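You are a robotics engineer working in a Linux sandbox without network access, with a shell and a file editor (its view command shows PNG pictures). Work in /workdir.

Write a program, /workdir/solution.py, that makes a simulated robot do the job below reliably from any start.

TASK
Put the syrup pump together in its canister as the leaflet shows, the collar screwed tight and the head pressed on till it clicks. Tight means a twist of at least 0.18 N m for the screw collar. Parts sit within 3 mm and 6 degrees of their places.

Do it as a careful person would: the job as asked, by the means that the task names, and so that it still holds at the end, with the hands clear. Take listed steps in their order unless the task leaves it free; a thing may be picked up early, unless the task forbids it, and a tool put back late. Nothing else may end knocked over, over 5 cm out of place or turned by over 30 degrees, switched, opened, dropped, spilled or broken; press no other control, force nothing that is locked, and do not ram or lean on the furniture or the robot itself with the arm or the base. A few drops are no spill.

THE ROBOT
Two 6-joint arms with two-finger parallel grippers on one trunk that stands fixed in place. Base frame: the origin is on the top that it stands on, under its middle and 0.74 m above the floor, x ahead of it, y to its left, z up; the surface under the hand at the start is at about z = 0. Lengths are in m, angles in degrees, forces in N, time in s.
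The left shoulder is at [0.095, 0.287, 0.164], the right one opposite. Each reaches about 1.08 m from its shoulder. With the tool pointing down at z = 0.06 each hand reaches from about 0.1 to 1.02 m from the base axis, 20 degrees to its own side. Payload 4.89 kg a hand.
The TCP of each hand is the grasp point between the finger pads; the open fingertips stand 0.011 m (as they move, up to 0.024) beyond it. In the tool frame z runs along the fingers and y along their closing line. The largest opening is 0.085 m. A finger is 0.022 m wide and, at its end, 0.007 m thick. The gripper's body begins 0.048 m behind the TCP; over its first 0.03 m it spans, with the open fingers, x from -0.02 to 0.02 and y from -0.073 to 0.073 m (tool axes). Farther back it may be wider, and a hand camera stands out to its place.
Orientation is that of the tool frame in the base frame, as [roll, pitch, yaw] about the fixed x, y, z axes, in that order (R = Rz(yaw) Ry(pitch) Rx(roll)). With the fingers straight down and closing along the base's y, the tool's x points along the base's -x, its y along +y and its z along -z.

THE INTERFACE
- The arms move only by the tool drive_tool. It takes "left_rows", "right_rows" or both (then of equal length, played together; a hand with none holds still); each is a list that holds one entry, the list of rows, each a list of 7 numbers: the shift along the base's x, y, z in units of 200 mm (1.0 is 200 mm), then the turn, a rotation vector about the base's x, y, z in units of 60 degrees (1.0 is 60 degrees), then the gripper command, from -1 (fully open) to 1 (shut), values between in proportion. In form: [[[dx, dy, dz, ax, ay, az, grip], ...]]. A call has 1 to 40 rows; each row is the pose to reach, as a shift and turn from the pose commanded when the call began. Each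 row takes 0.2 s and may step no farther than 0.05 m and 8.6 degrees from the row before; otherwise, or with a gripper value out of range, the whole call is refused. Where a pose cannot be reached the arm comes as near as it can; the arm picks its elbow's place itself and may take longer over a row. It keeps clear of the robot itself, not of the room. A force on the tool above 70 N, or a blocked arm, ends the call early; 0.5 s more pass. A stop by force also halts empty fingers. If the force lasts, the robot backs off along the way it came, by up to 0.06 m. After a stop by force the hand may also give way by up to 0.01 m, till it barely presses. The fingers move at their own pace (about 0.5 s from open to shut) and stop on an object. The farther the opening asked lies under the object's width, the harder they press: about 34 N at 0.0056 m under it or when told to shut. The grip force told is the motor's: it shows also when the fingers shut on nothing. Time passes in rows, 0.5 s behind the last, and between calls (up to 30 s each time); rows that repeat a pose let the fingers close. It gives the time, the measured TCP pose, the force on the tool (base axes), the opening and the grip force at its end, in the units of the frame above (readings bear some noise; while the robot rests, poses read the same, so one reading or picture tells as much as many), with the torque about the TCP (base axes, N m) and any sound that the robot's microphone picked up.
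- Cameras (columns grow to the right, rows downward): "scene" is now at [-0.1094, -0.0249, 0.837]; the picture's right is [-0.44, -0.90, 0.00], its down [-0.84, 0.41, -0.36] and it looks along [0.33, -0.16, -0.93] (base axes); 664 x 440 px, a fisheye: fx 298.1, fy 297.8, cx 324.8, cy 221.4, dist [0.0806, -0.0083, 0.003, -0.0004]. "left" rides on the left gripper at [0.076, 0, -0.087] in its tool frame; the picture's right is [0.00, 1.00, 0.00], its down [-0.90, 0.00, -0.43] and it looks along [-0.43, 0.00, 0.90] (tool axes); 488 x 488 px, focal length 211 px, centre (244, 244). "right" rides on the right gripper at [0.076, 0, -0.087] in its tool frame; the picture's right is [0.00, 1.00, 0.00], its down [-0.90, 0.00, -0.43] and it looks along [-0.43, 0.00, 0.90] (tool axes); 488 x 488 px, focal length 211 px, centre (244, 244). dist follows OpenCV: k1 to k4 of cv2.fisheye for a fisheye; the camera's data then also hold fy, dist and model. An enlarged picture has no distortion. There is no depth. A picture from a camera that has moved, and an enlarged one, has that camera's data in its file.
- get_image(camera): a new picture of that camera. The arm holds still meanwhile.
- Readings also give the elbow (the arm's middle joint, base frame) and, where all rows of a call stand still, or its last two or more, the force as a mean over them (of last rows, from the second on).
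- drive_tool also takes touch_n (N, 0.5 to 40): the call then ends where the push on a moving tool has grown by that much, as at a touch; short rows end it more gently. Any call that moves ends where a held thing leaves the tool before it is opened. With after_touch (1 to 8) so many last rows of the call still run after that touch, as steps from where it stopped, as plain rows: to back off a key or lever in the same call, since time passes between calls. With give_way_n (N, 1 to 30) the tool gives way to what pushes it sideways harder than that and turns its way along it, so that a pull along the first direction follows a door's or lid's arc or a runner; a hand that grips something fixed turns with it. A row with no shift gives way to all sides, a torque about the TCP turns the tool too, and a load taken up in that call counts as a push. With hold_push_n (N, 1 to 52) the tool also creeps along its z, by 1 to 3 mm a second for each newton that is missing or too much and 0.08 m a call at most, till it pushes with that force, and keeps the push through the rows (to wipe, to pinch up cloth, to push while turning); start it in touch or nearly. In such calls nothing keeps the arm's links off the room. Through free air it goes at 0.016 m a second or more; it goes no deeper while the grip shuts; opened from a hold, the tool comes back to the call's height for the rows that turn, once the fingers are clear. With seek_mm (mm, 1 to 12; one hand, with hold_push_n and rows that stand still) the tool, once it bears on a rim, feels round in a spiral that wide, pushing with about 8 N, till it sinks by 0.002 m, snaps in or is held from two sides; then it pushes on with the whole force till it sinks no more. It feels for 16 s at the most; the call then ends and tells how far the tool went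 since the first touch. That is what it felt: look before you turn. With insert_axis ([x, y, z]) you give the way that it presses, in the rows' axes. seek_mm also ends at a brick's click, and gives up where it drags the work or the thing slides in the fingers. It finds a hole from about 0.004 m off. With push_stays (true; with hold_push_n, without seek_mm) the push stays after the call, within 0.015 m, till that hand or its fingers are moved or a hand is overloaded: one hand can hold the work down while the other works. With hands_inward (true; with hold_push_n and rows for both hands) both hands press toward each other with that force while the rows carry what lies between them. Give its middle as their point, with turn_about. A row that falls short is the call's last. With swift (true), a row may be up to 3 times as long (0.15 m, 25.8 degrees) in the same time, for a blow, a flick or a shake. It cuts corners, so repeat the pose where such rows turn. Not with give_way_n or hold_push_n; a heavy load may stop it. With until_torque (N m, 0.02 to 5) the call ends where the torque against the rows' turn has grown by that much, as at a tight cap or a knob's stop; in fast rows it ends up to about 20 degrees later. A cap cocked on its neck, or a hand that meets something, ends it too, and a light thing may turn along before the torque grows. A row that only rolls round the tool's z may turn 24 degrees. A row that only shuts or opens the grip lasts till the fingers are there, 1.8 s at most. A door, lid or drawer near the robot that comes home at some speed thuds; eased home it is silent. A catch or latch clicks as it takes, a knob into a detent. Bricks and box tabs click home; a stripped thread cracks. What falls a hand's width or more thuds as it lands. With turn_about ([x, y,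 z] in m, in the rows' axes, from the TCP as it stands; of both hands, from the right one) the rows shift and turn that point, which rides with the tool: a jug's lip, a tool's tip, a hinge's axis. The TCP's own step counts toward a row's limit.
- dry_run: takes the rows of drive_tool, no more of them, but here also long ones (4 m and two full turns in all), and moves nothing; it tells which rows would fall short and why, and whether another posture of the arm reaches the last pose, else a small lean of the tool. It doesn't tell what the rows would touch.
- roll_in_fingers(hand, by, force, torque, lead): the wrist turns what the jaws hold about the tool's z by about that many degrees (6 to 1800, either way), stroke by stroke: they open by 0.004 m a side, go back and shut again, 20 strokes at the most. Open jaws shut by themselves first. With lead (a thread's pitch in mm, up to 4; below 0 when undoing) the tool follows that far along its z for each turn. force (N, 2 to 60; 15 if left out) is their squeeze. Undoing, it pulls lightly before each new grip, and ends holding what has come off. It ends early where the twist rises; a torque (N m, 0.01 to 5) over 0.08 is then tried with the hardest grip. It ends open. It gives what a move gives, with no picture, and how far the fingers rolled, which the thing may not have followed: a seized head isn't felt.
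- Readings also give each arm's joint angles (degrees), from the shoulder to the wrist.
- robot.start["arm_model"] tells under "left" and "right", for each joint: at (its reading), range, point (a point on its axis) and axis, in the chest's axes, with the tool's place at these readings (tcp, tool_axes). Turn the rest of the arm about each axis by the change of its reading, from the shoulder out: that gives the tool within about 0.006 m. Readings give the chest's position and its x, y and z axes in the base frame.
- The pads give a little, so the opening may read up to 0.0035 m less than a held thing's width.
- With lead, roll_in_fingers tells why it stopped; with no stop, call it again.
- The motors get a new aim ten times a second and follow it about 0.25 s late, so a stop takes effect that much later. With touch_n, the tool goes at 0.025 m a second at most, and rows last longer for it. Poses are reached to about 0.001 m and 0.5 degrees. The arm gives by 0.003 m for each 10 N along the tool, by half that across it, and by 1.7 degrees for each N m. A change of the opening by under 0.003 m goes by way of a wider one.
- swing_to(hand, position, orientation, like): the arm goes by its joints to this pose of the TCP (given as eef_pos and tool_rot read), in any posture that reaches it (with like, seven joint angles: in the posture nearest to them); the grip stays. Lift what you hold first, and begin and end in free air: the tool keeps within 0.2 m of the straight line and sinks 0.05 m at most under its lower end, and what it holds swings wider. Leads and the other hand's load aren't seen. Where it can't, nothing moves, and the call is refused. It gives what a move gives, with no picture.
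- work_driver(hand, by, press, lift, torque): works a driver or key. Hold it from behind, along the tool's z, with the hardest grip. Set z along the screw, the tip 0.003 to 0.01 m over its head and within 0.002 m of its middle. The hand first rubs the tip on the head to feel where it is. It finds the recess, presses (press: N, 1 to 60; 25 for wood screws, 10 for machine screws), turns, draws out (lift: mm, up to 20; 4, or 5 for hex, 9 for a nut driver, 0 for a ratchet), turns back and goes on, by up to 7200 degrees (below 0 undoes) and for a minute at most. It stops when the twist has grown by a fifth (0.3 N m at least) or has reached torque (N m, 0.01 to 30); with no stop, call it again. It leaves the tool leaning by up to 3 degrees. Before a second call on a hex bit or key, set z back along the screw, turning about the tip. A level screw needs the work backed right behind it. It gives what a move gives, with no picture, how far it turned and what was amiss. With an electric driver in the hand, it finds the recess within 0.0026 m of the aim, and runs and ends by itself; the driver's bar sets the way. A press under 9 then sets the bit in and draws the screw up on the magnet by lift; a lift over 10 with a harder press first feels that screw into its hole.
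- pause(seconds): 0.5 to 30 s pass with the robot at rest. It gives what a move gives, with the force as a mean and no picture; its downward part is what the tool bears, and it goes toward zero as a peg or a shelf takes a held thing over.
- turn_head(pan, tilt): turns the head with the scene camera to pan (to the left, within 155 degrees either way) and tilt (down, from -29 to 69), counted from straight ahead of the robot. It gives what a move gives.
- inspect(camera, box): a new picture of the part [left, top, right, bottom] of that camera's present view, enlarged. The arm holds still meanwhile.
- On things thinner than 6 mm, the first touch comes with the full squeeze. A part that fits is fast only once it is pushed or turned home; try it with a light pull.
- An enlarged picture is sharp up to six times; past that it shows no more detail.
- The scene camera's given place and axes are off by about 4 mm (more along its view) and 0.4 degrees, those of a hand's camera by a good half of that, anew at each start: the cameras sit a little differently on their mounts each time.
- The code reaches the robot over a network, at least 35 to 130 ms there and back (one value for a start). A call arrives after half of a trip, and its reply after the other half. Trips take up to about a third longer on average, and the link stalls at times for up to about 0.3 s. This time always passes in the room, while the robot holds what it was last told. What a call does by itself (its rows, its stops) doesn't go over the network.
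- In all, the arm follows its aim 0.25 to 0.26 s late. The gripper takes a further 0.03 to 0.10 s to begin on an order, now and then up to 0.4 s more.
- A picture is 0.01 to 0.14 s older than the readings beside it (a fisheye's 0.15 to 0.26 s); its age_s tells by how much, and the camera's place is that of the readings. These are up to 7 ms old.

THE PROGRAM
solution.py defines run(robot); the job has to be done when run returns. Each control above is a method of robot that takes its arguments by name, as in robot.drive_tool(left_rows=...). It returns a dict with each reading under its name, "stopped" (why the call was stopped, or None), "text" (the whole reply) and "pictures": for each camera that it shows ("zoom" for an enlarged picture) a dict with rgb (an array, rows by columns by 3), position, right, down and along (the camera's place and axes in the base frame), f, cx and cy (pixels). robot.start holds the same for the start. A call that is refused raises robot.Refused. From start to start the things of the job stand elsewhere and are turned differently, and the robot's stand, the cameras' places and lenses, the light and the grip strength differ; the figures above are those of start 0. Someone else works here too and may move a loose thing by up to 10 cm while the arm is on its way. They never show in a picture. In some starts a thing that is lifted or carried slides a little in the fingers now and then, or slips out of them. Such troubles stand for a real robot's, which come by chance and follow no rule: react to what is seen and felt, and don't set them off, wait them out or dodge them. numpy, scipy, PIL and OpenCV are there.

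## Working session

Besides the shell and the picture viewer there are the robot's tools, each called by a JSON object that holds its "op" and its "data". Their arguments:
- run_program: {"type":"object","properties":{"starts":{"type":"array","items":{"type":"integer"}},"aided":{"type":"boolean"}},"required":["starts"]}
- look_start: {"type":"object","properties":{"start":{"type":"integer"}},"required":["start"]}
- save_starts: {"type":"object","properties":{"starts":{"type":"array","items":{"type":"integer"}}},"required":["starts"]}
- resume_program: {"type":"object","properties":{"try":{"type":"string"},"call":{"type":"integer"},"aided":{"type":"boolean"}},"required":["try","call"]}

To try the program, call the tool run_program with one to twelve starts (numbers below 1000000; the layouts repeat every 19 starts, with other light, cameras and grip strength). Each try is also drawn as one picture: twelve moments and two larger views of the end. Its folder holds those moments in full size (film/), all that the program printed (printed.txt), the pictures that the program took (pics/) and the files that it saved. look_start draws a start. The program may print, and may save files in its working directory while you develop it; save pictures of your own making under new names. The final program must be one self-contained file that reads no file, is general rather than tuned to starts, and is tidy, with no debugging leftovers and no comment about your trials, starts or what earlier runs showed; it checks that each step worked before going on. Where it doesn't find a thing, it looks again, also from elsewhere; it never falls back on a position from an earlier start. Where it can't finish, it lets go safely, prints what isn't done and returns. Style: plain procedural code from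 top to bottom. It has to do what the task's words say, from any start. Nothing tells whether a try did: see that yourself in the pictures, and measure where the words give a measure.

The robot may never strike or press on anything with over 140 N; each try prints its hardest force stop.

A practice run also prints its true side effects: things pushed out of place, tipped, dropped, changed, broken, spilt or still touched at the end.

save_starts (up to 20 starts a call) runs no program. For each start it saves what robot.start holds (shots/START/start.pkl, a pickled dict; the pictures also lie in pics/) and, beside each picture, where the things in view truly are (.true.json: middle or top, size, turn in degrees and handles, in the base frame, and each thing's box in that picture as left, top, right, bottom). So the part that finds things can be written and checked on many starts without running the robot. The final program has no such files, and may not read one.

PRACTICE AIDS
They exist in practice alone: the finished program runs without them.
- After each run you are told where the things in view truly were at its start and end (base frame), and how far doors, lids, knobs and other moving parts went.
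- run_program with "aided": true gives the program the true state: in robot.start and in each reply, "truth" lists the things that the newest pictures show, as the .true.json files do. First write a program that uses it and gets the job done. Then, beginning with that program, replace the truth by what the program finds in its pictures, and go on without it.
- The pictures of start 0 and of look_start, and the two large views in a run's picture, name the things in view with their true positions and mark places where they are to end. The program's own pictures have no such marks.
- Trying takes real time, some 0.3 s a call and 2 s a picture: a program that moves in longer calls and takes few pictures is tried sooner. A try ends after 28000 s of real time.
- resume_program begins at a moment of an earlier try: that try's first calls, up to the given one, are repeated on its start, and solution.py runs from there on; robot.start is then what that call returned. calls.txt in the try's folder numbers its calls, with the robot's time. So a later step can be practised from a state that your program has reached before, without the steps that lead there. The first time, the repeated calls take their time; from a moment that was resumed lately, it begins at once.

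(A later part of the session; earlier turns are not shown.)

```bash
cd /workdir; cat src/k_build.py
```

```text
# ---------------------------------------------------------------- building

# How far above its seat a part rests before it is screwed or pressed home.
LOOSE = {"collar": 0.0135, "head": 0.007}
THREAD_PITCH, TIGHT, PRESS = 3, 0.18, 24


def press(cell, hand, depth, most):
    """Press down in short steps, to this depth or force at the most; tells whether a click came."""
    clicked = False
    for _ in range(int(depth / 0.0015)):
        reply = drive(cell, hand, shifted(tool_pose(cell, hand), -0.0015 * UP))
        clicked = clicked or "snap" in reply["text"] or "click" in reply["text"]
        if reply[hand + "_force"][2] > (PRESS / 2 if clicked else most):
            break
    return clicked


def lower_in(cell, hand):
    """Aim the hovering part at the pump and lower it by feel; tells whether it went all the way."""
    check_canister(cell, *SIDE)
    target, top = pump_top(cell)
    views = [look(cell, camera, top - 0.01 * UP, 0.08) for camera in SIDE]
    place = fit(target, cell.places[target], views, all_but(cell, target), [0.004, 0.002, 0.001, 0.001], [0.002, 0.002, 0.001, 1, 1, 1])[0]
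    entry = apply(place, height_of(target) * UP)
    measure_load(cell, hand)
    name, in_hand = cell.held[hand]
    rotation = (tool_pose(cell, hand) @ in_hand)[:3, :3]
    rotation = turn_onto(rotation[:, 2], UP) @ rotation
    if name == "head":
        rotation = cell.places["canister"][:3, :3]
    low, guided = release_height(cell, name, in_hand, opening_now(cell, hand)), top[2] - GUIDED[name]
    feet = [entry + 0.015 * UP, entry + 0.005 * UP, [*entry[:2], max(guided, low)], [*top[:2], max(guided - 0.004, low)], [*top[:2], low]]
    goals = pose(rotation, feet) @ np.linalg.inv(in_hand)
    glide(cell, hand, goals[0], 0.005)
    for k, goal in enumerate(goals[1:]):
        if glide(cell, hand, goal, 0.002, touch_n=4)["stopped"]:
            break
        if k == 0:
            settle(cell, hand, goal)
    deep = max(low + 0.008, SEAT[name] + LOOSE.get(name, 0) + 0.003)
    if (tool_pose(cell, hand) @ in_hand)[2, 3] > deep:
        drive(cell, hand, [tool_pose(cell, hand)] * 2, hold_push_n=4, seek_mm=4, insert_axis=[0, 0, -1])
    return (tool_pose(cell, hand) @ in_hand)[2, 3] < deep


def press_on(cell, hand, way):
    """Set the held head square on the stem, its spout over the label, and press till it clicks."""
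    for _ in range(4):
        views = measure_load(cell, hand)
        spout = apply(tool_pose(cell, hand) @ cell.held[hand][1], [[0.04, 0, 0.024], [0.066, 0, 0.022]])
        watch_load(cell, hand, spout, way, tool_pose(cell, OTHER[hand])[:3, 2])
        measure_load(cell, hand, views)
        in_hand = cell.held[hand][1]
        place = tool_pose(cell, hand) @ in_hand
        square_on = pose(cell.places["canister"][:3, :3], place[:3, 3])
        glide(cell, hand, square_on @ np.linalg.inv(in_hand), 0.002)
        if np.linalg.norm(rotation_between(place, square_on)) < 2.5:
            break
    if press(cell, hand, 0.02, PRESS):
        cell.fastened.add("head")


def put_in(cell):
    """Carry the held part to the pump, lower it in and let it go; gives the hand that did so."""
    for _ in range(3):
        (hand, (name, in_hand)), = cell.held.items()
        way = plan_insertion(cell, hand, name, in_hand, opening_now(cell, hand))
        if way is None:
            hand_over(cell, hand)
            continue
        park(cell, OTHER[hand])
        travel(cell, hand, way[0])
        watch_load(cell, hand, pump_top(cell)[1] + np.outer([0, HOVER, HOVER + 0.4 * height_of(name)], UP), way)
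        if lower_in(cell, hand):
            if name == "head":
                press_on(cell, hand, way)
            let_go(cell, hand)
            cell.places[name] = shifted(seat_of(cell, name), LOOSE.get(name, 0) * UP)
            rise(cell, hand, cell.places[name][2, 3] + height_of(name))
            rise(cell, hand)
            return hand
        rise(cell, hand)
    put_down(cell, *cell.held)
    raise RuntimeError(f"the {name} did not go in")


def over_pump(cell, hand, height):
    """Bring a hand down the pump's axis from above, till its TCP is at this height."""
    choices = cell.places["canister"] @ pose(turn(UP, np.arange(0, 360, 10)) @ POINT_DOWN, height * UP)
    goal = choices[np.nan_to_num(np.abs(joints_for(hand, choices)[:, 5]), nan=360).argmin()]
    park(cell, OTHER[hand])
    travel(cell, hand, backed(goal, 0.29 - height))
    check_canister(cell, hand)
    goal[:2, 3] = cell.places["canister"][:2, 3]
    if glide(cell, hand, goal, 0.004, touch_n=5)["stopped"] and tool_pose(cell, hand)[2, 3] > goal[2, 3] + 0.003:
        raise RuntimeError("the fingers met something above the pump")
    settle(cell, hand, goal)


def last_turn(cell, hand):
    """Turn the collar on by a few degrees with the hardest grip; gives the twist that it takes."""
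    width, twists = set_opening(cell, hand, 0), []
    while len(twists) < (3 if max(twists, default=0) > 2 * TIGHT else 6):
        twists.append(drive(cell, hand, [tool_pose(cell, hand) @ pose(turn(UP, 1))] * 3)[hand + "_ft_torque"][2])
    set_opening(cell, hand, width + SPARE + 0.004)
    return max(twists)


def tighten_collar(cell, hand):
    """Screw the collar down, gripping it as low as the plunger's stem lets the hand come.

    The squeeze is so light that the fingers slip before the canister would turn along."""
    set_opening(cell, hand, grips_of("collar")[0].width + SPARE + 0.004)
    over_pump(cell, hand, SEAT["plunger"] + height_of("plunger") - 0.045)
    for _ in range(5):
        if call(cell, "roll_in_fingers", hand=hand, by=1800, force=6, torque=1.6 * TIGHT, lead=THREAD_PITCH)["stopped"]:
            break
    twist = last_turn(cell, hand)
    rise(cell, hand)
    if twist < 1.3 * TIGHT:
        raise RuntimeError("the collar did not come tight")
    print(f"The collar is tightened to {twist:.2f} N m.")
    cell.fastened.add("collar")


def press_head(cell, hand):
    """Press the head home with the shut fingertips."""
    set_opening(cell, hand, 0)
    over_pump(cell, hand, cell.places["head"][2, 3] + height_of("head") + fingertip(0) + 0.005)
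    if press(cell, hand, 0.035, 2 * PRESS):
        cell.fastened.add("head")
    rise(cell, hand, 0.25)


def off_seat(cell, name):
    """How far a part is from its seat: sideways, upward and in degrees."""
    place, seat = cell.places[name], seat_of(cell, name)
    shift = middle_of(name, place) - middle_of(name, seat)
    tilt = min(angle_between(one[:3, 2], UP) for one in same_places(name, place))
    return np.hypot(*shift[:2]), shift[2], np.linalg.norm(rotation_between(seat, place)) if name == "head" else tilt


def is_on_pump(cell, name, above):
    if name not in cell.places:
        return False
    sideways, upward, degrees = off_seat(cell, name)
    return sideways < 0.004 and -0.003 < upward < above + 0.003 and degrees < 6


def build_in(cell, name):
    """One try at a step of the leaflet, going on from however things stand."""
    hand = nearer_hand(cell, "canister")
    if name == "head":
        find_label(cell)
    if name not in cell.fastened and not is_on_pump(cell, name, LOOSE.get(name, 0)):
        if not cell.held:
            pick_up(cell, name)
        hand = put_in(cell)
    if name == "collar" and name not in cell.fastened:
        tighten_collar(cell, hand)
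    if name == "head" and name not in cell.fastened:
        press_head(cell, hand)
    place = look_at_pump(cell, hand, name)
    if place is None:
        cell.places.pop(name, None)
        raise RuntimeError(f"the {name} does not show in the pump")
    cell.places[name] = place
    if not is_on_pump(cell, name, 0):
        if is_on_pump(cell, name, LOOSE.get(name, 0)):
            cell.fastened.discard(name)
        raise RuntimeError(f"the {name} does not sit in its place")
    cell.built.append(name)


def take_stock(cell):
    """After trouble: get the hands clear and find everything again."""
    call(cell, "pause", seconds=1)
    for hand in SIDE:
        if hand not in cell.held and cell.asked[hand] == 0:
            set_opening(cell, hand, max(cell.held_width[hand], opening_now(cell, hand)) + SPARE)
        rise(cell, hand, 0.25)
    in_hands = [name for name, _ in cell.held.values()]
    survey(cell, [name for name in MATERIAL if name not in cell.built[1:] + in_hands], ["leaflet", "canister"])
    name = list(SEAT)[len(cell.built)]
    if name in cell.handled and not in_hands:
        place = look_at_pump(cell, "right", name)
        if place is not None:
            cell.places[name] = place


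def persist(cell, step, *arguments):
    """Do a step; where it goes wrong, take stock and try again."""
    for attempt in range(8):
        try:
            if attempt:
                take_stock(cell)
            return step(cell, *arguments)
        except RuntimeError as trouble:
            print(f"Trouble: {trouble}.")
        if cell.bumps > 1:
            raise RuntimeError("something unseen is in the arms' way")
    raise RuntimeError("the step failed again and again")


def clear_hands(cell):
    for hand in SIDE:
        rise(cell, hand, 0.25)
    for hand in list(cell.held):
        put_down(cell, hand)
    for hand in SIDE:
        park(cell, hand)


def run(robot):
    cell = SimpleNamespace(robot=robot, readings=dict(robot.start), places={}, bumps=0,
                           far=max(robot.start[hand + "_eef_pos"][0] for hand in SIDE) + 0.06,
                           built=["canister"], handled=set(), fastened=set(), missed_grips=[],
                           ruled_out={name: [] for name in MATERIAL},
                           held={}, held_width=dict.fromkeys(SIDE, 0.0), asked=dict.fromkeys(SIDE, FULL_OPENING),
                           gains={}, mount={}, mount_error=dict.fromkeys(SIDE, np.eye(4)))
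    for hand in SIDE:
        cell.mount[hand] = np.linalg.inv(tool_pose(cell, hand)) @ camera_pose(robot.start["pictures"][hand])
    try:
        for hand in SIDE:
            draw_back(cell, hand)
        persist(cell, survey, ["leaflet", "canister"], ["leaflet", "canister"])
        for hand in ("right", "left"):
            persist(cell, calibrate, hand)
        cell.places = {name: cell.places[name] for name in ("leaflet", "canister")}
        persist(cell, survey, list(MATERIAL), ["leaflet", "canister"])
        for name in PARTS:
            persist(cell, build_in, name)
        sideways, upward, degrees = off_seat(cell, "head")
        print(f"The pump is put together; its head sits {1000 * np.hypot(sideways, upward):.1f} mm and {degrees:.1f} degrees off.")
    except RuntimeError as trouble:
        print(f"Giving up, as {trouble}. Not done: {', '.join(list(SEAT)[len(cell.built):])}.")
    try:
        clear_hands(cell)
    except RuntimeError as trouble:
        print(f"The hands could not be parked: {trouble}.")
```

```bash
cd /workdir; cat src/j_grip.py
```

```text
# ---------------------------------------------------------------- gripping

# Where a part may be held, the best first: (a round piece's axis, the place along it, the width there,
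# how far the fingertips reach past the axis).
AXIS, SPOUT = np.eye(4), pose(turn([0, 1, 0], 92.7), 0.021 * UP)
HOLDS = {"barrel": [(AXIS, 0.098, 0.029, 0.01), (AXIS, 0.066, 0.029, 0.008), (AXIS, 0.125, 0.029, 0.004), (AXIS, 0.026, 0.01, 0.004)],
         "ball": [(AXIS, 0.007, 0.014, 0.0032)],
         "spring": [(AXIS, 0.034, 0.02, 0.006)],
         "plunger": [(AXIS, 0.06, 0.012, 0.004), (AXIS, 0.04, 0.012, 0.005), (AXIS, 0.007, 0.022, 0.006)],
         "collar": [(AXIS, 0.01, 0.0535, 0.005), (AXIS, 0.012, 0.0535, 0.003)],
         "ring": [(AXIS, 0.007, 0.025, 0.004), (AXIS, 0.009, 0.025, 0.002)],
         "head": [(AXIS, 0.02, 0.0355, 0.008), (AXIS, 0.005, 0.022, 0.005), (SPOUT, 0.045, 0.0086, 0.004)]}
# How far a part's foot has to be under the pump's top for the pump to guide it.
GUIDED = {"barrel": 0.06, "ball": -0.004, "spring": 0.012, "plunger": 0.012, "collar": 0.04, "ring": 0.02, "head": 0.01}
SPARE, STANDOFF, HOVER, NUDGE = 0.012, 0.04, 0.03, 0.07


@lru_cache(maxsize=None)
def grips_of(name):
    """The ways to hold a part, each with the tool's pose in the part's frame."""
    grips = []
    for rank, (axis, along, width, depth) in enumerate(HOLDS[name]):
        spheres, hold = hand_spheres(width), axis @ pose(position=along * UP)
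        for tilt, aside in product(range(-165, 181, 15), (0, -0.006, 0.006) if width < 0.028 else (0,)):
            rotations = turn(UP, np.arange(0, 360, 10)) @ turn([0, 1, 0], tilt) @ POINT_DOWN
            for tool in hold @ pose(rotations) @ pose(position=[aside, 0, depth - fingertip(width)]):
                if (rod_distance(apply(tool, spheres[:, :3]), RODS[name]) - spheres[:, 3]).min() > -0.001:
                    spout_aside = (1 - tool[0, 0]) / 2 + 4 * tool[0, 1] ** 2 if name == "head" else 0
                    cost = 2 * rank + abs(tilt) / 30 + 500 * abs(aside) + spout_aside
                    grips.append(SimpleNamespace(tool=tool, hold=hold, width=width, tilt=tilt, cost=cost))
    return grips


def release_height(cell, name, in_hand, width):
    """How low the part's foot can be brought before the hand would meet the pump."""
    spheres = np.vstack([hand_spheres(width), hand_spheres(width + SPARE)])
    centres = apply(np.linalg.inv(in_hand), spheres[:, :3])
    rods = np.vstack([placed_rods(pose(position=SEAT[part] * UP), RODS[part]) for part in cell.built])
    for height in np.arange(rods[:, 5].max() + 0.01, SEAT[name] - 0.004, -0.001):
        if (rod_distance(centres + height * UP, rods) - spheres[:, 3]).min() < 0.0025:
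            break
    return height + cell.places["canister"][2, 3]


def plan_insertion(cell, hand, name, in_hand, width):
    """The tool's poses at hovering, letting go and drawing back, for the part's best turn on the pump; or None."""
    low, top = release_height(cell, name, in_hand, width), pump_top(cell)[1]
    pads = apply(np.linalg.inv(in_hand), (fingertip(width) - 0.006) * UP)
    if low > top[2] - GUIDED[name] or np.hypot(*pads[:2]) > 0.02:
        return None
    at_hand, other, choices = hand_spheres(width + SPARE), parked_arm(OTHER[hand]), []
    for yaw in [0] if name == "head" else range(0, 360, 15):
        rotation = cell.places["canister"][:3, :3] @ turn(UP, yaw)
        hover, lowest = pose(rotation, [top + HOVER * UP, [*top[:2], low]]) @ np.linalg.inv(in_hand)
        way = np.array([hover, lowest, backed(lowest, STANDOFF), backed(hover, STANDOFF)])
        joints = joints_for(hand, way)
        gap = arm_gap(cell, hand, joints, at_hand, other)
        if gap > 0.015 and np.ptp(joints, axis=0).max() < 60:
            gap = min(gap, room_gap(cell, carried_spheres(way, at_hand), [name, *cell.built]).min())
            margin = min((joints - JOINT_LOW).min(), (JOINT_HIGH - joints).min())
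            if gap > 0.015:
                choices.append((1000 * min(gap, 0.05) + min(margin, 30) - abs(joints[0, 5]) / 30, way))
    return max(choices, key=lambda one: one[0], default=(0, None))[1]


def same_places(name, place):
    """The spring and the ring are the same either way up."""
    flipped = place @ pose(turn([1, 0, 0], 180), height_of(name) * UP)
    return [place, flipped] if name in ("spring", "ring") else [place]


def held_as(name, grip, in_hand):
    """A part's pose in the hand once the pads have centred it; the ball's axis is taken along the fingers."""
    hold = in_hand @ grip.hold
    rotation = POINT_DOWN if name == "ball" else turn_onto(hold[:3, 2], hold[:3, 2] * [1, 0, 1]) @ hold[:3, :3]
    return pose(rotation, hold[:3, 3] * [1, 0, 1]) @ np.linalg.inv(grip.hold)


def plan_pick(cell, name, hands):
    """The best (hand, place, grip) to pick a part up, or None; grips that allow no insertion come last."""
    choices, rods = [], solids(cell.places, [name])[0]
    for place in same_places(name, cell.places[name]):
        for grip in grips_of(name):
            tool = place @ grip.tool
            lean = angle_between(tool[:3, 2], -UP)
            if lean > 50 or abs(tool[2, 1]) > 0.45:
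                continue
            way = np.vstack([backed(tool, np.linspace(0, STANDOFF, 5)), shifted(tool, np.outer([0.015, 0.03, 0.06], UP))])
            shut_gap = room_gap(cell, carried_spheres(way[:1], hand_spheres(grip.width)), [name]).min()
            gap = min(room_gap(cell, carried_spheres(way, hand_spheres(grip.width + SPARE)), [name]).min(), shut_gap + 0.001)
            if gap > 0:
                cost = grip.cost + lean / 40 + 10 * abs(tool[2, 1]) + 0.012 / (gap + 0.001) + 3000 * max(0.002 - shut_gap, 0)
                cost += 3 * sum(np.allclose(tool, missed, atol=[0.3, 0.3, 0.2, 0.015]) for missed in cell.missed_grips)
                cost += 4 * (rods_hide(apply(place, probes(name)), eye_pose(cell, "left", way[4])[:3, 3], rods).mean() > 0.4)
                for hand in hands:
                    joints = joints_for(hand, way)
                    if np.ptp(joints, axis=0).max() < 45:
                        margin = min((joints - JOINT_LOW).min(), (JOINT_HIGH - joints).min())
                        choices.append((cost + 10 / (margin + 1) - 3 * SIDE[hand] * tool[1, 3], hand, place, grip, joints))
    reserves, fits, parked = {}, {}, {hand: parked_arm(OTHER[hand]) for hand in hands}
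    for _, hand, place, grip, joints in sorted(choices, key=lambda one: one[0]):
        gap = arm_gap(cell, hand, joints[[0, 4, -1]], hand_spheres(grip.width + SPARE), parked[hand])
        if gap > 0.003:
            kind = (hand, grip.cost, grip.tilt, id(grip) if name == "head" else 0)
            if kind not in fits:
                fits[kind] = plan_insertion(cell, hand, name, held_as(name, grip, np.linalg.inv(grip.tool)), grip.width) is not None
            if fits[kind] and gap > 0.02:
                return hand, place, grip
            reserves.setdefault((fits[kind], round(min(gap, 0.02) / 0.005)), (hand, place, grip))
    return reserves[max(reserves)] if reserves else None


def plan_nudge(cell, name):
    """A hand and its poses (over the start, start, end, over the end) to push a part into the open."""
    body, at_hand = load_spheres(name, cell.places[name]), hand_spheres(0)
    middle, floor = body[:, :3].mean(0), apply(cell.places[name], load_rims(name))[:, 2].min()
    headings = []
    for heading in range(0, 360, 10):
        shifts = pose(position=np.outer(np.linspace(0, NUDGE, 8), turn(UP, heading)[:, 0]))
        gaps = room_gap(cell, carried_spheres(shifts, body), [name])
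        above = np.insert(apply(shifts[-1], middle + np.outer([0.02, 0.09], UP)), 3, 0, axis=1)
        if gaps.min() > gaps[0] - 0.002:
            headings.append((room_gap(cell, above[:, None], [name]).sum(), heading))
    for (_, heading), lean, aside in product(sorted(headings, reverse=True), (10, 25, 40), (0, -0.005, 0.005)):
        ahead, left, _ = turn(UP, heading).T
        behind = middle + aside * left + (((body[:, :3] - middle) @ ahead - body[:, 3]).min() - 0.016) * ahead
        for bearing, roll in product(range(0, 360, 30), range(0, 360, 90)):
            start = backed(pose(turn(UP, bearing) @ turn([0, 1, 0], lean) @ turn(UP, heading + roll - bearing) @ POINT_DOWN, behind), fingertip(0))
            start[2, 3] += floor + 0.003 - (apply(start, at_hand[:, :3])[:, 2] - at_hand[:, 3]).min()
            stroke = shifted(start, np.outer(np.linspace(0, NUDGE, 8), ahead))
            way = np.array([backed(start, STANDOFF), *stroke, backed(stroke[-1], STANDOFF)])
            if room_gap(cell, carried_spheres(way[:2], at_hand)).min() > 0.001 < room_gap(cell, carried_spheres(way, at_hand), [name]).min():
                for hand in SIDE:
                    joints = joints_for(hand, way)
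                    if np.ptp(joints, axis=0).max() < 45 and arm_gap(cell, hand, joints, at_hand, parked_arm(OTHER[hand])) > 0.01:
                        return hand, way[[0, 1, -2, -1]]
    raise RuntimeError(f"there is no room to grip the {name}")


def nudge(cell, name):
    """Push a part that lies too close to something out into the open, with the shut fingertips."""
    hand, way = plan_nudge(cell, name)
    park(cell, OTHER[hand])
    set_opening(cell, hand, 0)
    travel(cell, hand, way[0])
    if not glide(cell, hand, way[1], 0.003, touch_n=4)["stopped"]:
        glide(cell, hand, way[2], 0.003, touch_n=4)
    glide(cell, hand, backed(tool_pose(cell, hand), STANDOFF), 0.008)


def take_hold(cell, hand, name, place, grip):
    """Approach a part, make sure that it is still there and shut the fingers on it."""
    goal = place @ grip.tool
    set_opening(cell, hand, grip.width + SPARE)
    travel(cell, hand, backed(goal, STANDOFF))
    view = picture_of(cell, hand, name, place)
    seen, sureness = find_at(cell, name, [view], place)
    sight = unit(middle_of(name, place) - view["eye"][:3, 3])
    if sureness < 0.5 * SURE or np.linalg.norm(np.cross(middle_of(name, seen) - middle_of(name, place), sight)) > 0.005:
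        raise RuntimeError(f"the {name} is not where it was")
    settle(cell, hand, backed(goal, STANDOFF), within=0.0007)
    if glide(cell, hand, goal, 0.003, touch_n=5)["stopped"] and np.linalg.norm((tool_pose(cell, hand) - goal)[:3, 3]) > 0.003:
        glide(cell, hand, backed(goal, STANDOFF))
        raise RuntimeError(f"the fingers met something on their way to the {name}")
    settle(cell, hand, goal)
    width = set_opening(cell, hand, 0)
    cell.places.pop(name, None)
    if not -0.004 < width - grip.width < 0.0025:
        set_opening(cell, hand, max(width, grip.width) + SPARE)
        glide(cell, hand, backed(goal, STANDOFF))
        if width < 0.003:
            cell.ruled_out[name].append(middle_of(name, place))
        raise RuntimeError(f"the fingers missed the {name}")
    cell.held[hand], cell.held_width[hand] = (name, held_as(name, grip, np.linalg.inv(tool_pose(cell, hand)) @ place)), width
    cell.handled.add(name)


def let_go(cell, hand):
    """Open the fingers a little and draw them back; gives the place where the part was left."""
    place = tool_pose(cell, hand) @ cell.held.pop(hand)[1]
    set_opening(cell, hand, cell.held_width[hand] + SPARE + 0.004)
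    glide(cell, hand, backed(tool_pose(cell, hand), STANDOFF), 0.008)
    return place


def nearer_hand(cell, name):
    return "left" if cell.places[name][1, 3] > 0 else "right"


def pick_up(cell, name):
    if name not in cell.places:
        cell.ruled_out[name].clear()
        raise RuntimeError(f"the {name} was not found")
    plan = plan_pick(cell, name, SIDE)
    hand = plan[0] if plan else nearer_hand(cell, name)
    park(cell, OTHER[hand])
    locate(cell, hand, name)
    check_canister(cell, hand)
    plan = plan_pick(cell, name, [hand]) or plan_pick(cell, name, [OTHER[hand]])
    if plan is None:
        nudge(cell, name)
        raise RuntimeError(f"the {name} had to be pushed free")
    hand, place, grip = plan
    park(cell, OTHER[hand])
    cell.missed_grips.append(place @ grip.tool)
    take_hold(cell, hand, name, place, grip)
    cell.missed_grips.pop()
    glide(cell, hand, shifted(tool_pose(cell, hand), 0.03 * UP), 0.008)
    rise(cell, hand)


def watch_load(cell, hand, points, way, unlike=UP):
    """Bring the other hand's camera to see the points, out of this hand's way and as near its closing line as may be."""
    closing = tool_pose(cell, hand)[:3, 1]
    swept = np.vstack([body_spheres(hand, joints, hand_spheres(FULL_OPENING)) for joints in joints_for(hand, way)])
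    for least, most in ((0.65, 0.9), (0.4, 0.65), (0, 0.4)):
        if go_to_see(cell, OTHER[hand], points, [0.26, 0.32, 0.38], [60, 70, 50, 40], cell.built,
                     lambda goal: least <= abs(goal[:3, 2] @ closing) < most and angle_between(goal[:3, 2], unlike) > 40, swept):
            return


def measure_load(cell, hand, earlier=()):
    """See with both cameras how the part lies in the fingers; gives the pictures.

    A part may slide and turn between the pads, and the head, held by its rim, may also cock sideways.
    The spring's slanting coils can pass for a tilt, so it takes clearer signs there."""
    name, in_hand = cell.held[hand]
    if name == "ball":
        return []
    tool, others = tool_pose(cell, hand), all_but(cell, name)
    axes, views = tool[:3, :3], [*earlier, *(picture_of(cell, camera, name, tool @ in_hand) for camera in SIDE)]
    play, gain = 6 if name == "head" else 0.5, 0.15 if name == "spring" else 0.025
    cocked = np.outer(np.radians([0, -play, play]), [0, 0, 0, *axes[:, 0]])
    place, agreed = fit(name, tool @ in_hand, views, others, [0.0015, 0.001], [0.001] * 3 + [0.3] * 3)
    for slide, tilt in ((0.003, 4), (0.008, 12), (0.003, 4)):
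        slid = home_in(name, place, views, others, [slide, 0.0004 * play, slide, play, tilt, play], axes)[0]
        for guess in [*moved(place, cocked, tool[:3, 3]), slid]:
            found = fit(name, guess, views, others, [0.003, 0.002, 0.001, 0.001], [0.002] * 3 + [play, 3, play], axes)
            if found[1] > agreed + gain:
                place, agreed = found
    cell.held[hand] = (name, np.linalg.inv(tool) @ place)
    return views


def plan_handover(cell, giver):
    """A pose of the giving hand in free air, and a grip of the other hand that allows the insertion; or None."""
    (name, in_hand), taker = cell.held[giver], OTHER[giver]
    lean, bearing, roll = [values.ravel() for values in np.meshgrid(range(30, 106, 15), range(0, 360, 20), range(0, 360, 30))]
    rotations = turn(UP, bearing) @ turn([0, 1, 0], lean) @ turn(UP, roll) @ POINT_DOWN
    offers = pose(rotations, [0.4, 0, 0.36] - rotations @ middle_of(name, in_hand))
    giving, giving_hand = joints_for(giver, offers), hand_spheres(opening_now(cell, giver) + SPARE)
    choices = []
    for grip in grips_of(name):
        if abs(grip.tilt) <= 90:
            way = backed(in_hand @ grip.tool, np.linspace(0, STANDOFF, 3))
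            gap = sphere_gap(np.vstack(carried_spheres(way, hand_spheres(grip.width + SPARE))), giving_hand)
            if gap > 0.003:
                choices.append((grip.cost + 0.012 / gap, grip))
    for _, grip in sorted(choices, key=lambda one: one[0]):
        taking, taking_hand = joints_for(taker, offers @ in_hand @ grip.tool), hand_spheres(grip.width + SPARE)
        joints = np.stack([giving, taking, joints_for(giver, backed(offers, 2 * STANDOFF)),
                           joints_for(taker, backed(offers @ in_hand @ grip.tool, STANDOFF))])
        margins = np.nan_to_num(np.minimum(joints - JOINT_LOW, JOINT_HIGH - joints).min((0, 2)))
        if margins.max() < 8 or plan_insertion(cell, taker, name, np.linalg.inv(grip.tool), grip.width) is None:
            continue
        for k in np.argsort(-margins)[:(margins > 8).sum()]:
            links = [np.concatenate(arm_chain(hand, one[k])[1], axis=1)[0] for hand, one in ((giver, giving), (taker, taking))]
            if min(free_gap(cell, giver, joints[0::2, k], giving_hand, links[1]),
                   free_gap(cell, taker, joints[1::2, k], taking_hand, links[0])) > 0.025:
                return offers[k], grip
    return None


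def hand_over(cell, giver):
    """Pass a part that is held the wrong way round to the other hand."""
    name, taker = cell.held[giver][0], OTHER[giver]
    plan = plan_handover(cell, giver)
    if plan is None:
        put_down(cell, giver)
        raise RuntimeError(f"the {name} could not be put in as it was held")
    offer, grip = plan
    park(cell, taker)
    travel(cell, giver, offer)
    watch_load(cell, giver, load_spheres(name, offer @ cell.held[giver][1])[:, :3], offer)
    measure_load(cell, giver)
    take_hold(cell, taker, name, tool_pose(cell, giver) @ cell.held[giver][1], grip)
    let_go(cell, giver)
    glide(cell, giver, backed(tool_pose(cell, giver), STANDOFF))
    park(cell, giver)


def put_down(cell, hand):
    """Set the held part down on the freest spot of the table."""
    name, in_hand = cell.held[hand]
    at_hand = hand_and_load(cell, hand)
    x, y, yaw = [values.ravel() for values in np.meshgrid(np.arange(0.2, 0.5, 0.03), np.arange(-0.1, 0.4, 0.03), [-90, 0, 90])]
    reach = max(apply(in_hand, load_rims(name))[:, 2].max(), fingertip(opening_now(cell, hand)))
    spots = pose(turn(UP, yaw) @ POINT_DOWN, np.column_stack([x, SIDE[hand] * y, np.full(len(x), reach + TABLE)]))
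    spheres, (rods, boxes) = carried_spheres(spots, at_hand), solids(cell.places)
    gaps = [(np.minimum(rod_distance(one[:, :3], rods), box_distance(one[:, :3], boxes)) - one[:, 3]).min() for one in spheres]
    park(cell, OTHER[hand])
    for spot in spots[np.argsort(gaps)[::-1]]:
        if arm_gap(cell, hand, joints_for(hand, backed(spot, np.array([0, STANDOFF]))), at_hand) > 0.02:
            travel(cell, hand, backed(spot, STANDOFF))
            glide(cell, hand, spot, 0.002, touch_n=3)
            cell.places[name] = let_go(cell, hand)
            rise(cell, hand)
            return
    raise RuntimeError(f"there is no room to put the {name} down")
```

```bash
cd /workdir; cat src/h_find.py src/i_survey.py
```

```text
# ---------------------------------------------------------------- finding things in pictures

MATERIAL = {"leaflet": "white", "canister": "white", "tube board": "green", "pin board": "green", "head": "orange",
            "plunger": "blue", "ring": "yellow", "barrel": "white", "collar": "black", "spring": "wire", "ball": "mirror"}
RESTING_TILTS = {"barrel": (85, 180), "spring": (0, 90), "plunger": (0, 95), "collar": (0, 90, 180), "ring": (0, 90),
                 "head": (0, 75, 180, -75)}


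def ramp(values, none, full):
    return np.clip((values - none) / (full - none), 0, 1)


def square(reach):
    return np.ones((2 * max(round(reach), 1) + 1,) * 2, np.uint8)


def material_map(rgb, mm, material):
    """How much each pixel looks like the material, from 0 to 1; mm is a millimetre in pixels."""
    logs = np.log(blurred(rgb, 0.8) + 12)
    r, g, b = np.moveaxis(logs, 2, 0)
    red, yellow = r - g, g - b
    if material == "blue":
        return ramp(b - r, 0.25, 0.45)
    if material == "orange":
        return ramp(red - 0.4 * yellow, 0.13, 0.22)
    if material == "yellow":
        return ramp(yellow - 1.3 * red, 0.1, 0.25) * ramp(yellow, 0.22, 0.35)
    green = ramp(yellow - 1.3 * red, 0.07, 0.13) * ramp(red, 0.04, 0) * ramp(b - r, 0.35, 0.25)
    if material == "green":
        return green
    grey = ramp(abs(r - b), 0.3, 0.17) * (1 - green)
    if material in ("white", "black"):
        return grey * ramp(g - np.median(g[::4, ::4]), *((0, 0.25) if material == "white" else (-0.1, -0.6)))
    if material == "mirror":
        corners = cv2.cornerMinEigenVal(blurred(g, 0.6 * mm), len(square(4 * mm)))
        return ramp(mm * np.sqrt(np.abs(corners)), 0, 0.35)
    contrast = cv2.morphologyEx(logs, cv2.MORPH_GRADIENT, square(1.3 * mm)).max(-1)
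    shine = grey * ramp(g - cv2.blur(g, square(15 * mm).shape), -0.05, 0.15)
    return cv2.morphologyEx(ramp(contrast, 0.15, 0.45) * shine, cv2.MORPH_CLOSE, square(3.5 * mm))


def likeness(view, name, points):
    """How much the picture looks like a thing's material at these points."""
    material = MATERIAL[name]
    if material not in view:
        view[material] = cv2.convertScaleAbs(material_map(view["rgb"], view["pixels per mm"], material), alpha=255)
    return sample(view[material], project(view, points)) / 255


@lru_cache(maxsize=None)
def probes(name):
    """Points spread over the part of a thing that shows its colour."""
    if name in BOXES:
        middle, x, y, z, half = BOXES[name][0]
        return np.array([middle + i * half[0] * x + j * half[1] * y + half[2] * z
                         for i in np.linspace(-0.95, 0.95, 6) for j in np.linspace(-0.95, 0.95, 6)])
    points = []
    for rod in lathe((11, 12, 78, 78, 0), (113, 124, 63, 35, 0)) if name == "canister" else RODS[name]:
        u, v = across(unit(rod[3:6] - rod[:3]))
        count = int(np.linalg.norm(rod[3:6] - rod[:3]) / 0.003 + rod[6] / 0.002)
        for k, share in enumerate(np.linspace(0.05, 0.95, count)):
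            radius = 0.82 * (rod[6] + share * (rod[7] - rod[6]))
            points.append(rod[:3] + share * (rod[3:6] - rod[:3]) + radius * (np.cos(2.4 * k) * u + np.sin(2.4 * k) * v))
    return np.array(points)


def size_of(name):
    return np.linalg.norm(probes(name) - probes(name).mean(0), axis=1).mean()


def colour_share(name, place, places, views, others):
    """For places near this one, how much of the thing would have its colour in the pictures."""
    total, count = np.zeros(len(places)), 0.2 * len(probes(name))
    for view in views:
        points = probes(name)[shows(view, apply(place, probes(name)), others)]
        if len(points):
            total += likeness(view, name, apply(places, points)).sum(1)
            count += len(points)
    return total / count


def edge_maps(view, shrink):
    """For eight directions, how near each pixel of the shrunk picture is to an edge that runs that way."""
    key = ("directions", shrink)
    if key not in view:
        image = cv2.resize(blurred(view["rgb"], 0.75), None, fx=1 / shrink, fy=1 / shrink, interpolation=cv2.INTER_AREA)
        doubled = -sum((right + 1j * down) ** 2 for down, right in map(np.gradient, edge_colours(image)))
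        strength, angle = ramp(np.sqrt(np.abs(doubled)), 1.5 * shrink ** 0.4, 6 * shrink ** 0.4), np.angle(doubled)
        maps = [(255 * strength * ramp(np.cos(angle - k * np.pi / 4), 0.6, 0.92)).astype(np.uint8) for k in range(8)]
        view[key] = np.dstack([cv2.GaussianBlur(cv2.dilate(one, np.ones((3, 3))), (0, 0), 1.3) for one in maps])
    return view[key]


def edge_share(name, place, places, views, others, slack):
    """For places near this one, how much of the thing's outline would lie within the slack of an edge."""
    total, count = np.zeros(len(places)), 10
    for view in views:
        points, tangents = outline(name, place, view["eye"][:3, 3], size_of(name) / 6)
        shown = shows(view, points, others)
        if shown.sum() > 3:
            points, tangents = points[shown], tangents[shown]
            shrink = 1.5 ** max(round(np.log(slack / pixel_size(view, points.mean(0)) / 3) / np.log(1.5)), 0)
            maps = edge_maps(view, shrink)
            right, down = (project(view, points + 0.001 * tangents) - project(view, points)).T
            pixels = (project(view, apply(places @ np.linalg.inv(place), points)) + 0.5) / shrink
            columns, rows = np.moveaxis(np.clip(pixels, 0, [maps.shape[1] - 1, maps.shape[0] - 1]).astype(int), 2, 0)
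            total += maps[rows, columns, np.round(np.arctan2(down, right) * 8 / np.pi).astype(int) % 8].sum(1) / 255
            count += len(points)
    return total / count


def best_of(name, place, places, views, others, slack):
    worth = edge_share(name, place, places, views, others, slack) * (0.2 + colour_share(name, place, places, views, others))
    return worth.max(), places[worth.argmax()]


def home_in(name, guess, views, others, freedom, axes=np.eye(3)):
    """The place that suits the pictures best within the freedom round a guess, and how sure that is."""
    random, place = np.random.default_rng(0), guess
    slack = max(max(freedom[:3]) / 2, 0.002)
    for narrowing in (1, 0.6, 0.3):
        steps = random.normal(0, narrowing * np.array(freedom), (800, 6)) * np.linspace(0, 1, 800)[:, None] ** 0.2
        steps = steps @ np.kron(np.eye(2), axes).T
        if name != "head" and name not in BOXES:
            steps[:, 3:] -= np.outer(steps[:, 3:] @ place[:3, 2], place[:3, 2])
        places = moved(place, steps * [1, 1, 1, *np.radians([1, 1, 1])], apply(place, probes(name).mean(0)))
        place = best_of(name, place, places, views, others, slack * narrowing ** 0.5)[1]
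    place, agreed = fit(name, place, views, others, np.geomspace(slack, 0.001, 5), freedom, axes)
    return place, agreed * (0.2 + colour_share(name, place, place[None], views, others)[0])


def colour_at(name, grid, views, others):
    """How much each point of a grid has the thing's colour in the pictures that show it."""
    rods, boxes = others
    values = np.array([likeness(view, name, grid) for view in views])
    likely, shown = values.max(0) > 0.3, np.zeros(values.shape, bool)
    likely[likely] = box_distance(grid[likely], boxes) > (0.03 if name in BOXES else 0.003)
    others = (rods + [0, 0, 0, 0, 0, 0, 0.003, 0.003, -1], boxes)
    for k, view in enumerate(views):
        shown[k][likely] = np.concatenate([shows(view, part, others, 0.004) for part in np.array_split(grid[likely], 9)])
    return (values * shown).sum(0) / (shown.sum(0) + 0.7)


def floor_grid(xs, ys, others):
    """A grid of points that lie on the table or on a board."""
    grid = np.stack(np.meshgrid(xs, ys, BOARD_TOP / 2), -1)[:, :, 0]
    plates = others[1][others[1][:, 0, 2] < BOARD_TOP]
    grid[..., 2] = TABLE + BOARD_TOP * (box_distance(grid.reshape(-1, 3), plates) < 0.003).reshape(grid.shape[:2])
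    return grid


def colour_spots(name, views, others, low, high):
    """The spots between two corners of the table where the thing's colour gathers, the best first."""
    size = size_of(name)
    heights = {"canister": [0.118], "leaflet": [0.133], "plunger": [0.013, 0.042]}.get(name, [0.012, 0.027])
    step = np.clip(size / 5, 0.003, 0.01)
    grid = np.stack(np.meshgrid(np.arange(low[0], high[0], step), np.arange(low[1], high[1], step), heights), -1)
    worth = colour_at(name, grid, views, others) ** 2
    if name not in BOXES:
        worth = cv2.morphologyEx(worth, cv2.MORPH_TOPHAT, square(1.3 * RODS[name][:, 6].max() / step + 0.5))
    worth, spots = np.atleast_3d(cv2.GaussianBlur(worth, (0, 0), 0.4 * size / step)), []
    least = max(0.002, 0.2 * worth.max())
    while len(spots) < 6 and worth.max() > least:
        spots.append(grid[np.unravel_index(worth.argmax(), worth.shape)])
        worth[np.linalg.norm((grid - spots[-1])[..., :2], axis=-1) < 1.2 * size + 0.005] = 0
    return spots


def resting_guesses(name, spot, views, others):
    """For each way that the thing can rest, its best places round a spot, as (worth, place)."""
    slack = np.clip(size_of(name) / 12, 0.002, 0.008)
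    steps = np.arange(-0.7 * size_of(name) - 0.003, 0.7 * size_of(name) + 0.003, 1.3 * slack)
    middles = floor_grid(spot[0] + steps, spot[1] + steps, others).reshape(-1, 3)
    rims = np.zeros((1, 3)) if name in BOXES else load_rims(name)
    guesses = []
    for tilt in RESTING_TILTS.get(name, [0]):
        yaws = range(0, 360, 8) if tilt % 180 or name == "head" else range(-44, 45, 4) if name in BOXES else [0]
        rotations = turn(UP, np.array(yaws)) @ turn([1, 0, 0], tilt)
        places = np.array([pose(r, middles - [*(r @ probes(name).mean(0))[:2], (rims @ r[2]).min()]) for r in rotations])
        shares = colour_share(name, places[0, len(middles) // 2], places.reshape(-1, 4, 4), views, others)
        shares = shares.reshape(places.shape[:2])
        found = [best_of(name, row[share.argmax()], row[share >= 0.7 * shares.max()], views, others, slack)
                 for row, share in zip(places, shares) if share.max() >= 0.8 * shares.max()]
        found.sort(key=lambda one: -one[0])
        unlike = [one for one in found if np.linalg.norm(rotation_between(one[1], found[0][1])) > 45]
        guesses += found[:1] + unlike[:1]
    if "board" in name:
        return [(guesses[0][0], guesses[0][1] @ pose(turn(UP, angle))) for angle in range(0, 360, 90)]
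    return guesses


def freedom_of(name, place):
    """How far a thing at rest may be off a guessed place; what is flat or slim cannot lean as it stands."""
    if name not in RESTING_TILTS:
        return [0.01, 0.01, 0.001, 0.01, 0.01, 3 if name in BOXES else 0.01]
    stands = name in ("spring", "plunger") and abs(place[2, 2]) > 0.95
    return [0.004, 0.004, 0.001, 0.1, 0.1, 0.1] if stands else [0.004] * 3 + [8] * 3


def is_covered(name, place, others):
    """Whether a thing at this place would reach well into or under something else."""
    points, above = apply(place, probes(name)), place[:3, 3] + 2 * UP
    return np.mean(rods_hide(points, above, others[0]) | boxes_hide(points, above, others[1])) > 0.3


def search(name, views, others, low, high):
    """The best place for the thing between two corners of the table, and how sure that is."""
    spots = colour_spots(name, views, others, low, high)
    guesses = [(worth, place) for spot in spots for worth, place in resting_guesses(name, spot, views, others)
               if not is_covered(name, place, others)]
    guesses.sort(key=lambda one: -one[0])
    found = [home_in(name, place, views, others, freedom_of(name, place))
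             for worth, place in guesses[:5] if worth > 0.6 * guesses[0][0]]
    return max(found, key=lambda one: one[1], default=(None, 0.0))


def ball_likeness(view, middles):
    """How much the picture shows a ball at each place: a rim, an even ground round it and a patchy mirror image in it."""
    u, v = across(unit(middles.mean(0) - view["eye"][:3, 3]))
    angles, blur = np.radians(np.arange(0, 360, 10))[:, None], max(0.0007, 1.6 * pixel_size(view, middles.mean(0)))
    radii = np.array([0.001, 0.0025, 0.004, BALL_RADIUS - blur, BALL_RADIUS + blur, BALL_RADIUS + 3 * blur])
    circles = radii[:, None, None] * (np.cos(angles) * u + np.sin(angles) * v)
    circles[:3] += 0.0025 * UP
    colours = np.dstack(edge_colours(sample(view["rgb"], project(view, middles[:, None] + np.vstack(circles)))))
    *image, inside, outside, beyond = np.split(colours, len(radii), axis=1)
    rim = ramp(np.linalg.norm(inside - outside, axis=-1), 1, 8) * ramp(np.linalg.norm(outside - beyond, axis=-1), 20, 6)
    even = ramp(np.linalg.norm(outside - np.median(outside, axis=1, keepdims=True), axis=-1), 40, 15)
    patchy = ramp(np.linalg.norm(image - np.roll(image, 6, axis=2), axis=-1), 4, 25)
    return 1.4 * rim.mean(1) * (even.mean(1) * patchy.mean((0, 2))) ** 2


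def search_ball(views, others, low, high, tee):
    """The best place for the ball between two corners of the table, and how sure that is."""
    grid = floor_grid(np.arange(low[0], high[0], 0.002), np.arange(low[1], high[1], 0.002), others)
    grid[np.linalg.norm((grid - tee)[..., :2], axis=-1) < 0.01, 2] = tee[2]
    worth = colour_at("ball", grid + 1.3 * BALL_RADIUS * UP, views, others)
    worth[worth > 0] *= rod_distance(grid[worth > 0] + BALL_RADIUS * UP, others[0]) > 0.003
    steps, found = np.linspace(-BALL_RADIUS, BALL_RADIUS, 29), []
    while len(found) < 20 and worth.max() > 0.1:
        spot = grid[np.unravel_index(worth.argmax(), worth.shape)]
        worth[np.linalg.norm((grid - spot)[..., :2], axis=-1) < 0.012] = 0
        feet = spot + np.stack(np.meshgrid(steps, steps, 0), -1).reshape(-1, 3)
        showing = [view for view in views if shows(view, spot[None] + BALL_RADIUS * UP, others)[0]]
        if showing:
            sureness = sum(ball_likeness(view, feet + BALL_RADIUS * UP) for view in showing) / (len(showing) + 0.3)
            found.append((pose(position=feet[sureness.argmax()]), sureness.max()))
    return max((one for one in found if not is_covered("ball", one[0], others)), key=lambda one: one[1], default=(None, 0.0))


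# ---------------------------------------------------------------- looking round

TABLE_CORNERS = np.array([[-0.02, -0.665], [0.72, 0.665]])
# Spots (x, y, yaw) for pictures of the whole table; the second round looks from the other side.
OVERVIEWS = ({"left": [(0.5, 0.1, 0), (0.35, 0.32, 0)], "right": [(0.35, -0.1, 0), (0.5, -0.36, 0)]},
             {"left": [(0.28, 0.08, 120), (0.4, 0.5, 120)], "right": [(0.28, -0.12, -120), (0.4, -0.5, -120)]})
PAPER = np.array([1.03, 1.0, 0.93])
SURE = 0.27
BLIND_SPOT = lathe((-20, 20, 25, 25, 0))


def park(cell, hand):
    if not np.allclose(tool_pose(cell, hand), PARKED[hand], atol=0.02):
        travel(cell, hand, PARKED[hand])


def rise(cell, hand, level=None):
    """Lift a hand straight up till it is above the level, or above the pump, with all that it holds."""
    now, at_hand = tool_pose(cell, hand), hand_and_load(cell, hand)
    lowest = (apply(now, at_hand[:, :3])[:, 2] - at_hand[:, 3]).min()
    goal = None
    for lift in np.arange(0.02, (level or pump_top(cell)[1][2]) + 0.04 - lowest, 0.02):
        if arm_gap(cell, hand, joints_for(hand, shifted(now, lift * UP)), at_hand, other_arm(cell, hand)) < 0.003:
            break
        goal = shifted(now, lift * UP)
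    if goal is not None:
        glide(cell, hand, goal)


def draw_back(cell, hand):
    """Bring a hand up and straight toward the robot, away from whatever stands at the back of the table."""
    rise(cell, hand, 0.28)
    x, _, z = PARKED[hand][:3, 3]
    glide(cell, hand, pose(POINT_DOWN, [x, tool_pose(cell, hand)[1, 3], z]))


def set_place(cell, name, place):
    """Note where a thing is; the parts that are built in go with the canister."""
    cell.places[name] = shifted(place, (TABLE - place[2, 3]) * UP) if name == "canister" or "board" in name else place
    if name == "canister":
        cell.places.update({part: seat_of(cell, part) for part in cell.built})
    if name == "leaflet":
        cell.far = place[0, 3] + 0.08


def find_between(cell, name, views, corners, ruled_out=()):
    rods, boxes = all_but(cell, name)
    others = (np.vstack([rods] + [placed_rods(pose(position=spot), BLIND_SPOT) for spot in ruled_out]), boxes)
    if name != "ball":
        return search(name, views, others, *corners)
    tee = apply(cell.places["tube board"], TEE) if "tube board" in cell.places else np.full(3, np.inf)
    return search_ball(views, others, *corners, tee)


def find_at(cell, name, views, place):
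    if name != "ball":
        return home_in(name, place, views, all_but(cell, name), freedom_of(name, place))
    return find_between(cell, name, views, place[:2, 3] + [[-0.008], [0.008]])


def white_balance(views):
    """Gains that give the colour of paper to the brightest tenth of the table, which is mostly the leaflet."""
    grid = floor_grid(np.arange(0.1, 0.7, 0.005), np.arange(-0.5, 0.5, 0.005), solids({})).reshape(-1, 3)
    colours = np.vstack([sample(blurred(view["rgb"], 2), project(view, grid[shows(view, grid, solids({}))])) for view in views])
    colours = colours[colours.max(1) < 250]
    white = np.median(colours[colours[:, 2] >= np.percentile(colours[:, 2], 90)], axis=0)
    return PAPER * white[1] / white


def overview(cell, hand, spots):
    """Wide pictures from these spots; a camera's first ones also set its white balance."""
    park(cell, OTHER[hand])
    views = []
    for x, y, yaw in spots:
        travel(cell, hand, pose(turn(UP, yaw) @ POINT_DOWN, [x, y, 0.42]))
        views.append(look_wide(cell, hand))
    if hand in cell.gains:
        return views
    cell.gains[hand] = white_balance(views)
    return [{**view, "rgb": balanced(view["rgb"], cell.gains[hand])} for view in views]


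def survey(cell, names, needed):
    """Find the things in pictures of the whole table, looking again from elsewhere while one is missing.

    In the end a doubtful find of a part is taken too, since a close look comes before any grip."""
    views = []
    for spots in OVERVIEWS:
        for hand in SIDE:
            views += overview(cell, hand, spots[hand])
        names = [name for name in names if name not in cell.places or find_at(cell, name, views, cell.places[name])[1] < SURE]
        for name in names:
            if name != "canister":
                cell.places.pop(name, None)
        for name in list(names):
            place, sureness = find_between(cell, name, views, TABLE_CORNERS, cell.ruled_out[name])
            if sureness > (0.6 * SURE if spots is OVERVIEWS[-1] and name in PARTS else SURE):
                set_place(cell, name, place)
                names.remove(name)
        if not names:
            return
    if set(names) & set(needed):
        raise RuntimeError(f"not found: {', '.join(names)}")


def calibrate(cell, hand):
    """Measure how a hand's camera sits on its mount, by looking at the canister from several sides."""
    park(cell, OTHER[hand])
    middle, poses, views = middle_of("canister", cell.places["canister"]), [], []
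    for lean in (45, 45, 10, 45, 10):
        def unlike(goal):
            return all(np.linalg.norm(rotation_between(goal, one)) > 70 and
                       angle_between(goal[:3, 2], one[:3, 2]) > lean - 10 for one in poses)

        if go_to_see(cell, hand, middle + 0.02 * UP, [0.32, 0.36], [lean, lean - 10], ["canister"], unlike):
            poses.append(tool_pose(cell, hand))
            views.append(look(cell, hand, middle, 0.2))
    if len(views) < 3:
        raise RuntimeError(f"the {hand} hand cannot look round the canister")
    error, canister, agreements = fit_mount(cell.places["canister"], views)
    if min(agreements) < 0.3:
        raise RuntimeError("the canister is not where it was")
    cell.mount_error[hand] = error
    set_place(cell, "canister", canister)


def picture_of(cell, hand, name, place):
    points = apply(place, load_rims(name))
    middle = (points.min(0) + points.max(0)) / 2
    return look(cell, hand, middle, 2 * np.linalg.norm(points - middle, axis=1).max() + 0.045)


def close_views(cell, hand, name, place, leans, but):
    """Close pictures of a thing from two sides."""
    points, sights, views = load_spheres(name, place)[:, :3] + 0.003 * UP, [], []
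    for _ in range(2):
        if go_to_see(cell, hand, points, [0.26, 0.31, 0.37], leans, but,
                     lambda goal: all(angle_between(goal[:3, 2], sight) > 1.5 * leans[0] for sight in sights)):
            sights.append(tool_pose(cell, hand)[:3, 2])
            views.append(picture_of(cell, hand, name, place))
    if not views:
        raise RuntimeError(f"the {hand} hand finds no place to look at the {name} from")
    return views


def locate(cell, hand, name):
    """Measure a loose part's place from close by; where that fails, the next survey looks for it elsewhere."""
    guess = cell.places.pop(name)
    cell.ruled_out[name].append(middle_of(name, guess))
    views = close_views(cell, hand, name, guess, [20, 30, 10, 40], [name])
    corners = middle_of(name, guess)[:2] + [[-0.045], [0.045]]
    place, sureness = max(find_at(cell, name, views, guess), find_between(cell, name, views, corners), key=lambda one: one[1])
    if sureness < 0.8 * SURE:
        raise RuntimeError(f"the {name} is not where it was")
    cell.ruled_out[name].pop()
    cell.places[name] = place


def check_canister(cell, *hands):
    """Make sure that the canister has not been moved, as far as these hands' cameras see it; gives their pictures."""
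    before, others = cell.places["canister"], all_but(cell, "canister")
    views = [picture_of(cell, hand, "canister", before) for hand in hands]
    if sum(shows(view, apply(before, probes("canister")), others).mean() for view in views) > 0.4:
        place, agreed = fit("canister", before, views, others, [0.004, 0.002, 0.001, 0.001], freedom_of("canister", before))
        if agreed < 0.3 or np.linalg.norm(place[:3, 3] - before[:3, 3]) > 0.007:
            raise RuntimeError("the canister is not where it was")
        set_place(cell, "canister", place)
    return views


def stripe_votes(cell, view):
    """For each degree round the canister: 1 where the label's orange stripe shows, -1 where it doesn't, else 0."""
    outward = turn(UP, np.arange(360))[:, :, 0]
    rings = cell.places["canister"][:3, 3] + 0.0552 * outward + np.array([0.078, 0.085, 0.092])[:, None, None] * UP
    logs = np.log(sample(view["rgb"], project(view, rings)) + 12)
    below, stripe, above = logs[..., 0] - logs[..., 1]
    facing = angle_between(outward[:, :2], (view["eye"][:3, 3] - rings[1])[:, :2]) < 75
    seen = facing & shows(view, rings[1], all_but(cell, "canister"))
    return seen * (2 * ramp(stripe - np.maximum(below, above), 0.05, 0.3) - 1)


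def find_label(cell):
    """Go round the canister till its whole label shows, and turn its x axis there."""
    bearing = np.degrees(np.arctan2(cell.places["canister"][1, 0], cell.places["canister"][0, 0]))
    for _ in range(7):
        outward = turn(UP, bearing)[:, 0]
        point = cell.places["canister"][:3, 3] + 0.058 * outward + 0.085 * UP
        for hand in sorted(SIDE, key=lambda one: (one in cell.held, -SIDE[one] * outward[1])):
            park(cell, OTHER[hand])
            if go_to_see(cell, hand, point, [0.28, 0.34], [45, 35, 25], (), lambda goal: angle_between(-goal[:2, 2], outward[:2]) < 15):
                break
        else:
            bearing += 50
            continue
        votes = stripe_votes(cell, *check_canister(cell, hand))
        covered = sum(np.roll(votes, shift) for shift in range(-36, 37))
        if covered.max() > 64:
            set_place(cell, "canister", pose(turn(UP, covered.argmax()), cell.places["canister"][:3, 3]))
            return
        bearing = covered.argmax() if covered.max() > 6 else bearing + 130
    raise RuntimeError("the canister's label was not found")


def ring_brightness(view, middle, inner, outer):
    """The picture's brightness on level circles round a point, from the inner radius to the outer one."""
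    points = middle + np.linspace(inner, outer, 17)[:, None, None] * turn(UP, np.arange(0, 360, 5))[:, :, 0]
    return sample(view["rgb"], project(view, points)).mean(-1) + 5


def in_barrel(cell, hand, name):
    """Look straight down the barrel: the ball brightens its dark bottom, and the spring's last coil glitters."""
    mouth = pump_top(cell)[1]
    if not go_to_see(cell, hand, mouth, [0.15, 0.18], [0], cell.built):
        raise RuntimeError(f"the {hand} hand cannot look into the barrel")
    check_canister(cell, hand)
    view = look(cell, hand, mouth, 0.04)
    floor, coil = apply(seat_of(cell, "spring"), np.outer([0, height_of("spring")], UP))
    if name == "ball":
        return np.median(ring_brightness(view, floor, 0.001, 0.004)) > 1.9 * np.median(ring_brightness(view, floor, 0.009, 0.0115))
    rings = ring_brightness(view, coil, 0.0075, 0.0115)
    return np.median((np.maximum.accumulate(rings) / rings).max(0)) > 1.7


def look_at_pump(cell, hand, name):
    """Where a part sits in or on the pump, or None."""
    park(cell, OTHER[hand])
    seat = seat_of(cell, name)
    if name in ("ball", "spring"):
        return seat if in_barrel(cell, hand, name) else None
    views = close_views(cell, hand, name, shifted(seat, 0.01 * UP), [50, 40, 60], [name, *cell.built])
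    check_canister(cell, hand)
    others = all_but(cell, name)
    found = [home_in(name, shifted(seat, lift * UP), views, others, [0.002, 0.002, 0.004, 3, 3, 3]) for lift in (0, 0.012)]
    place = max(found, key=lambda one: one[1])[0]
    return place if agreement_at(name, place, views, others) > 0.38 else None
```

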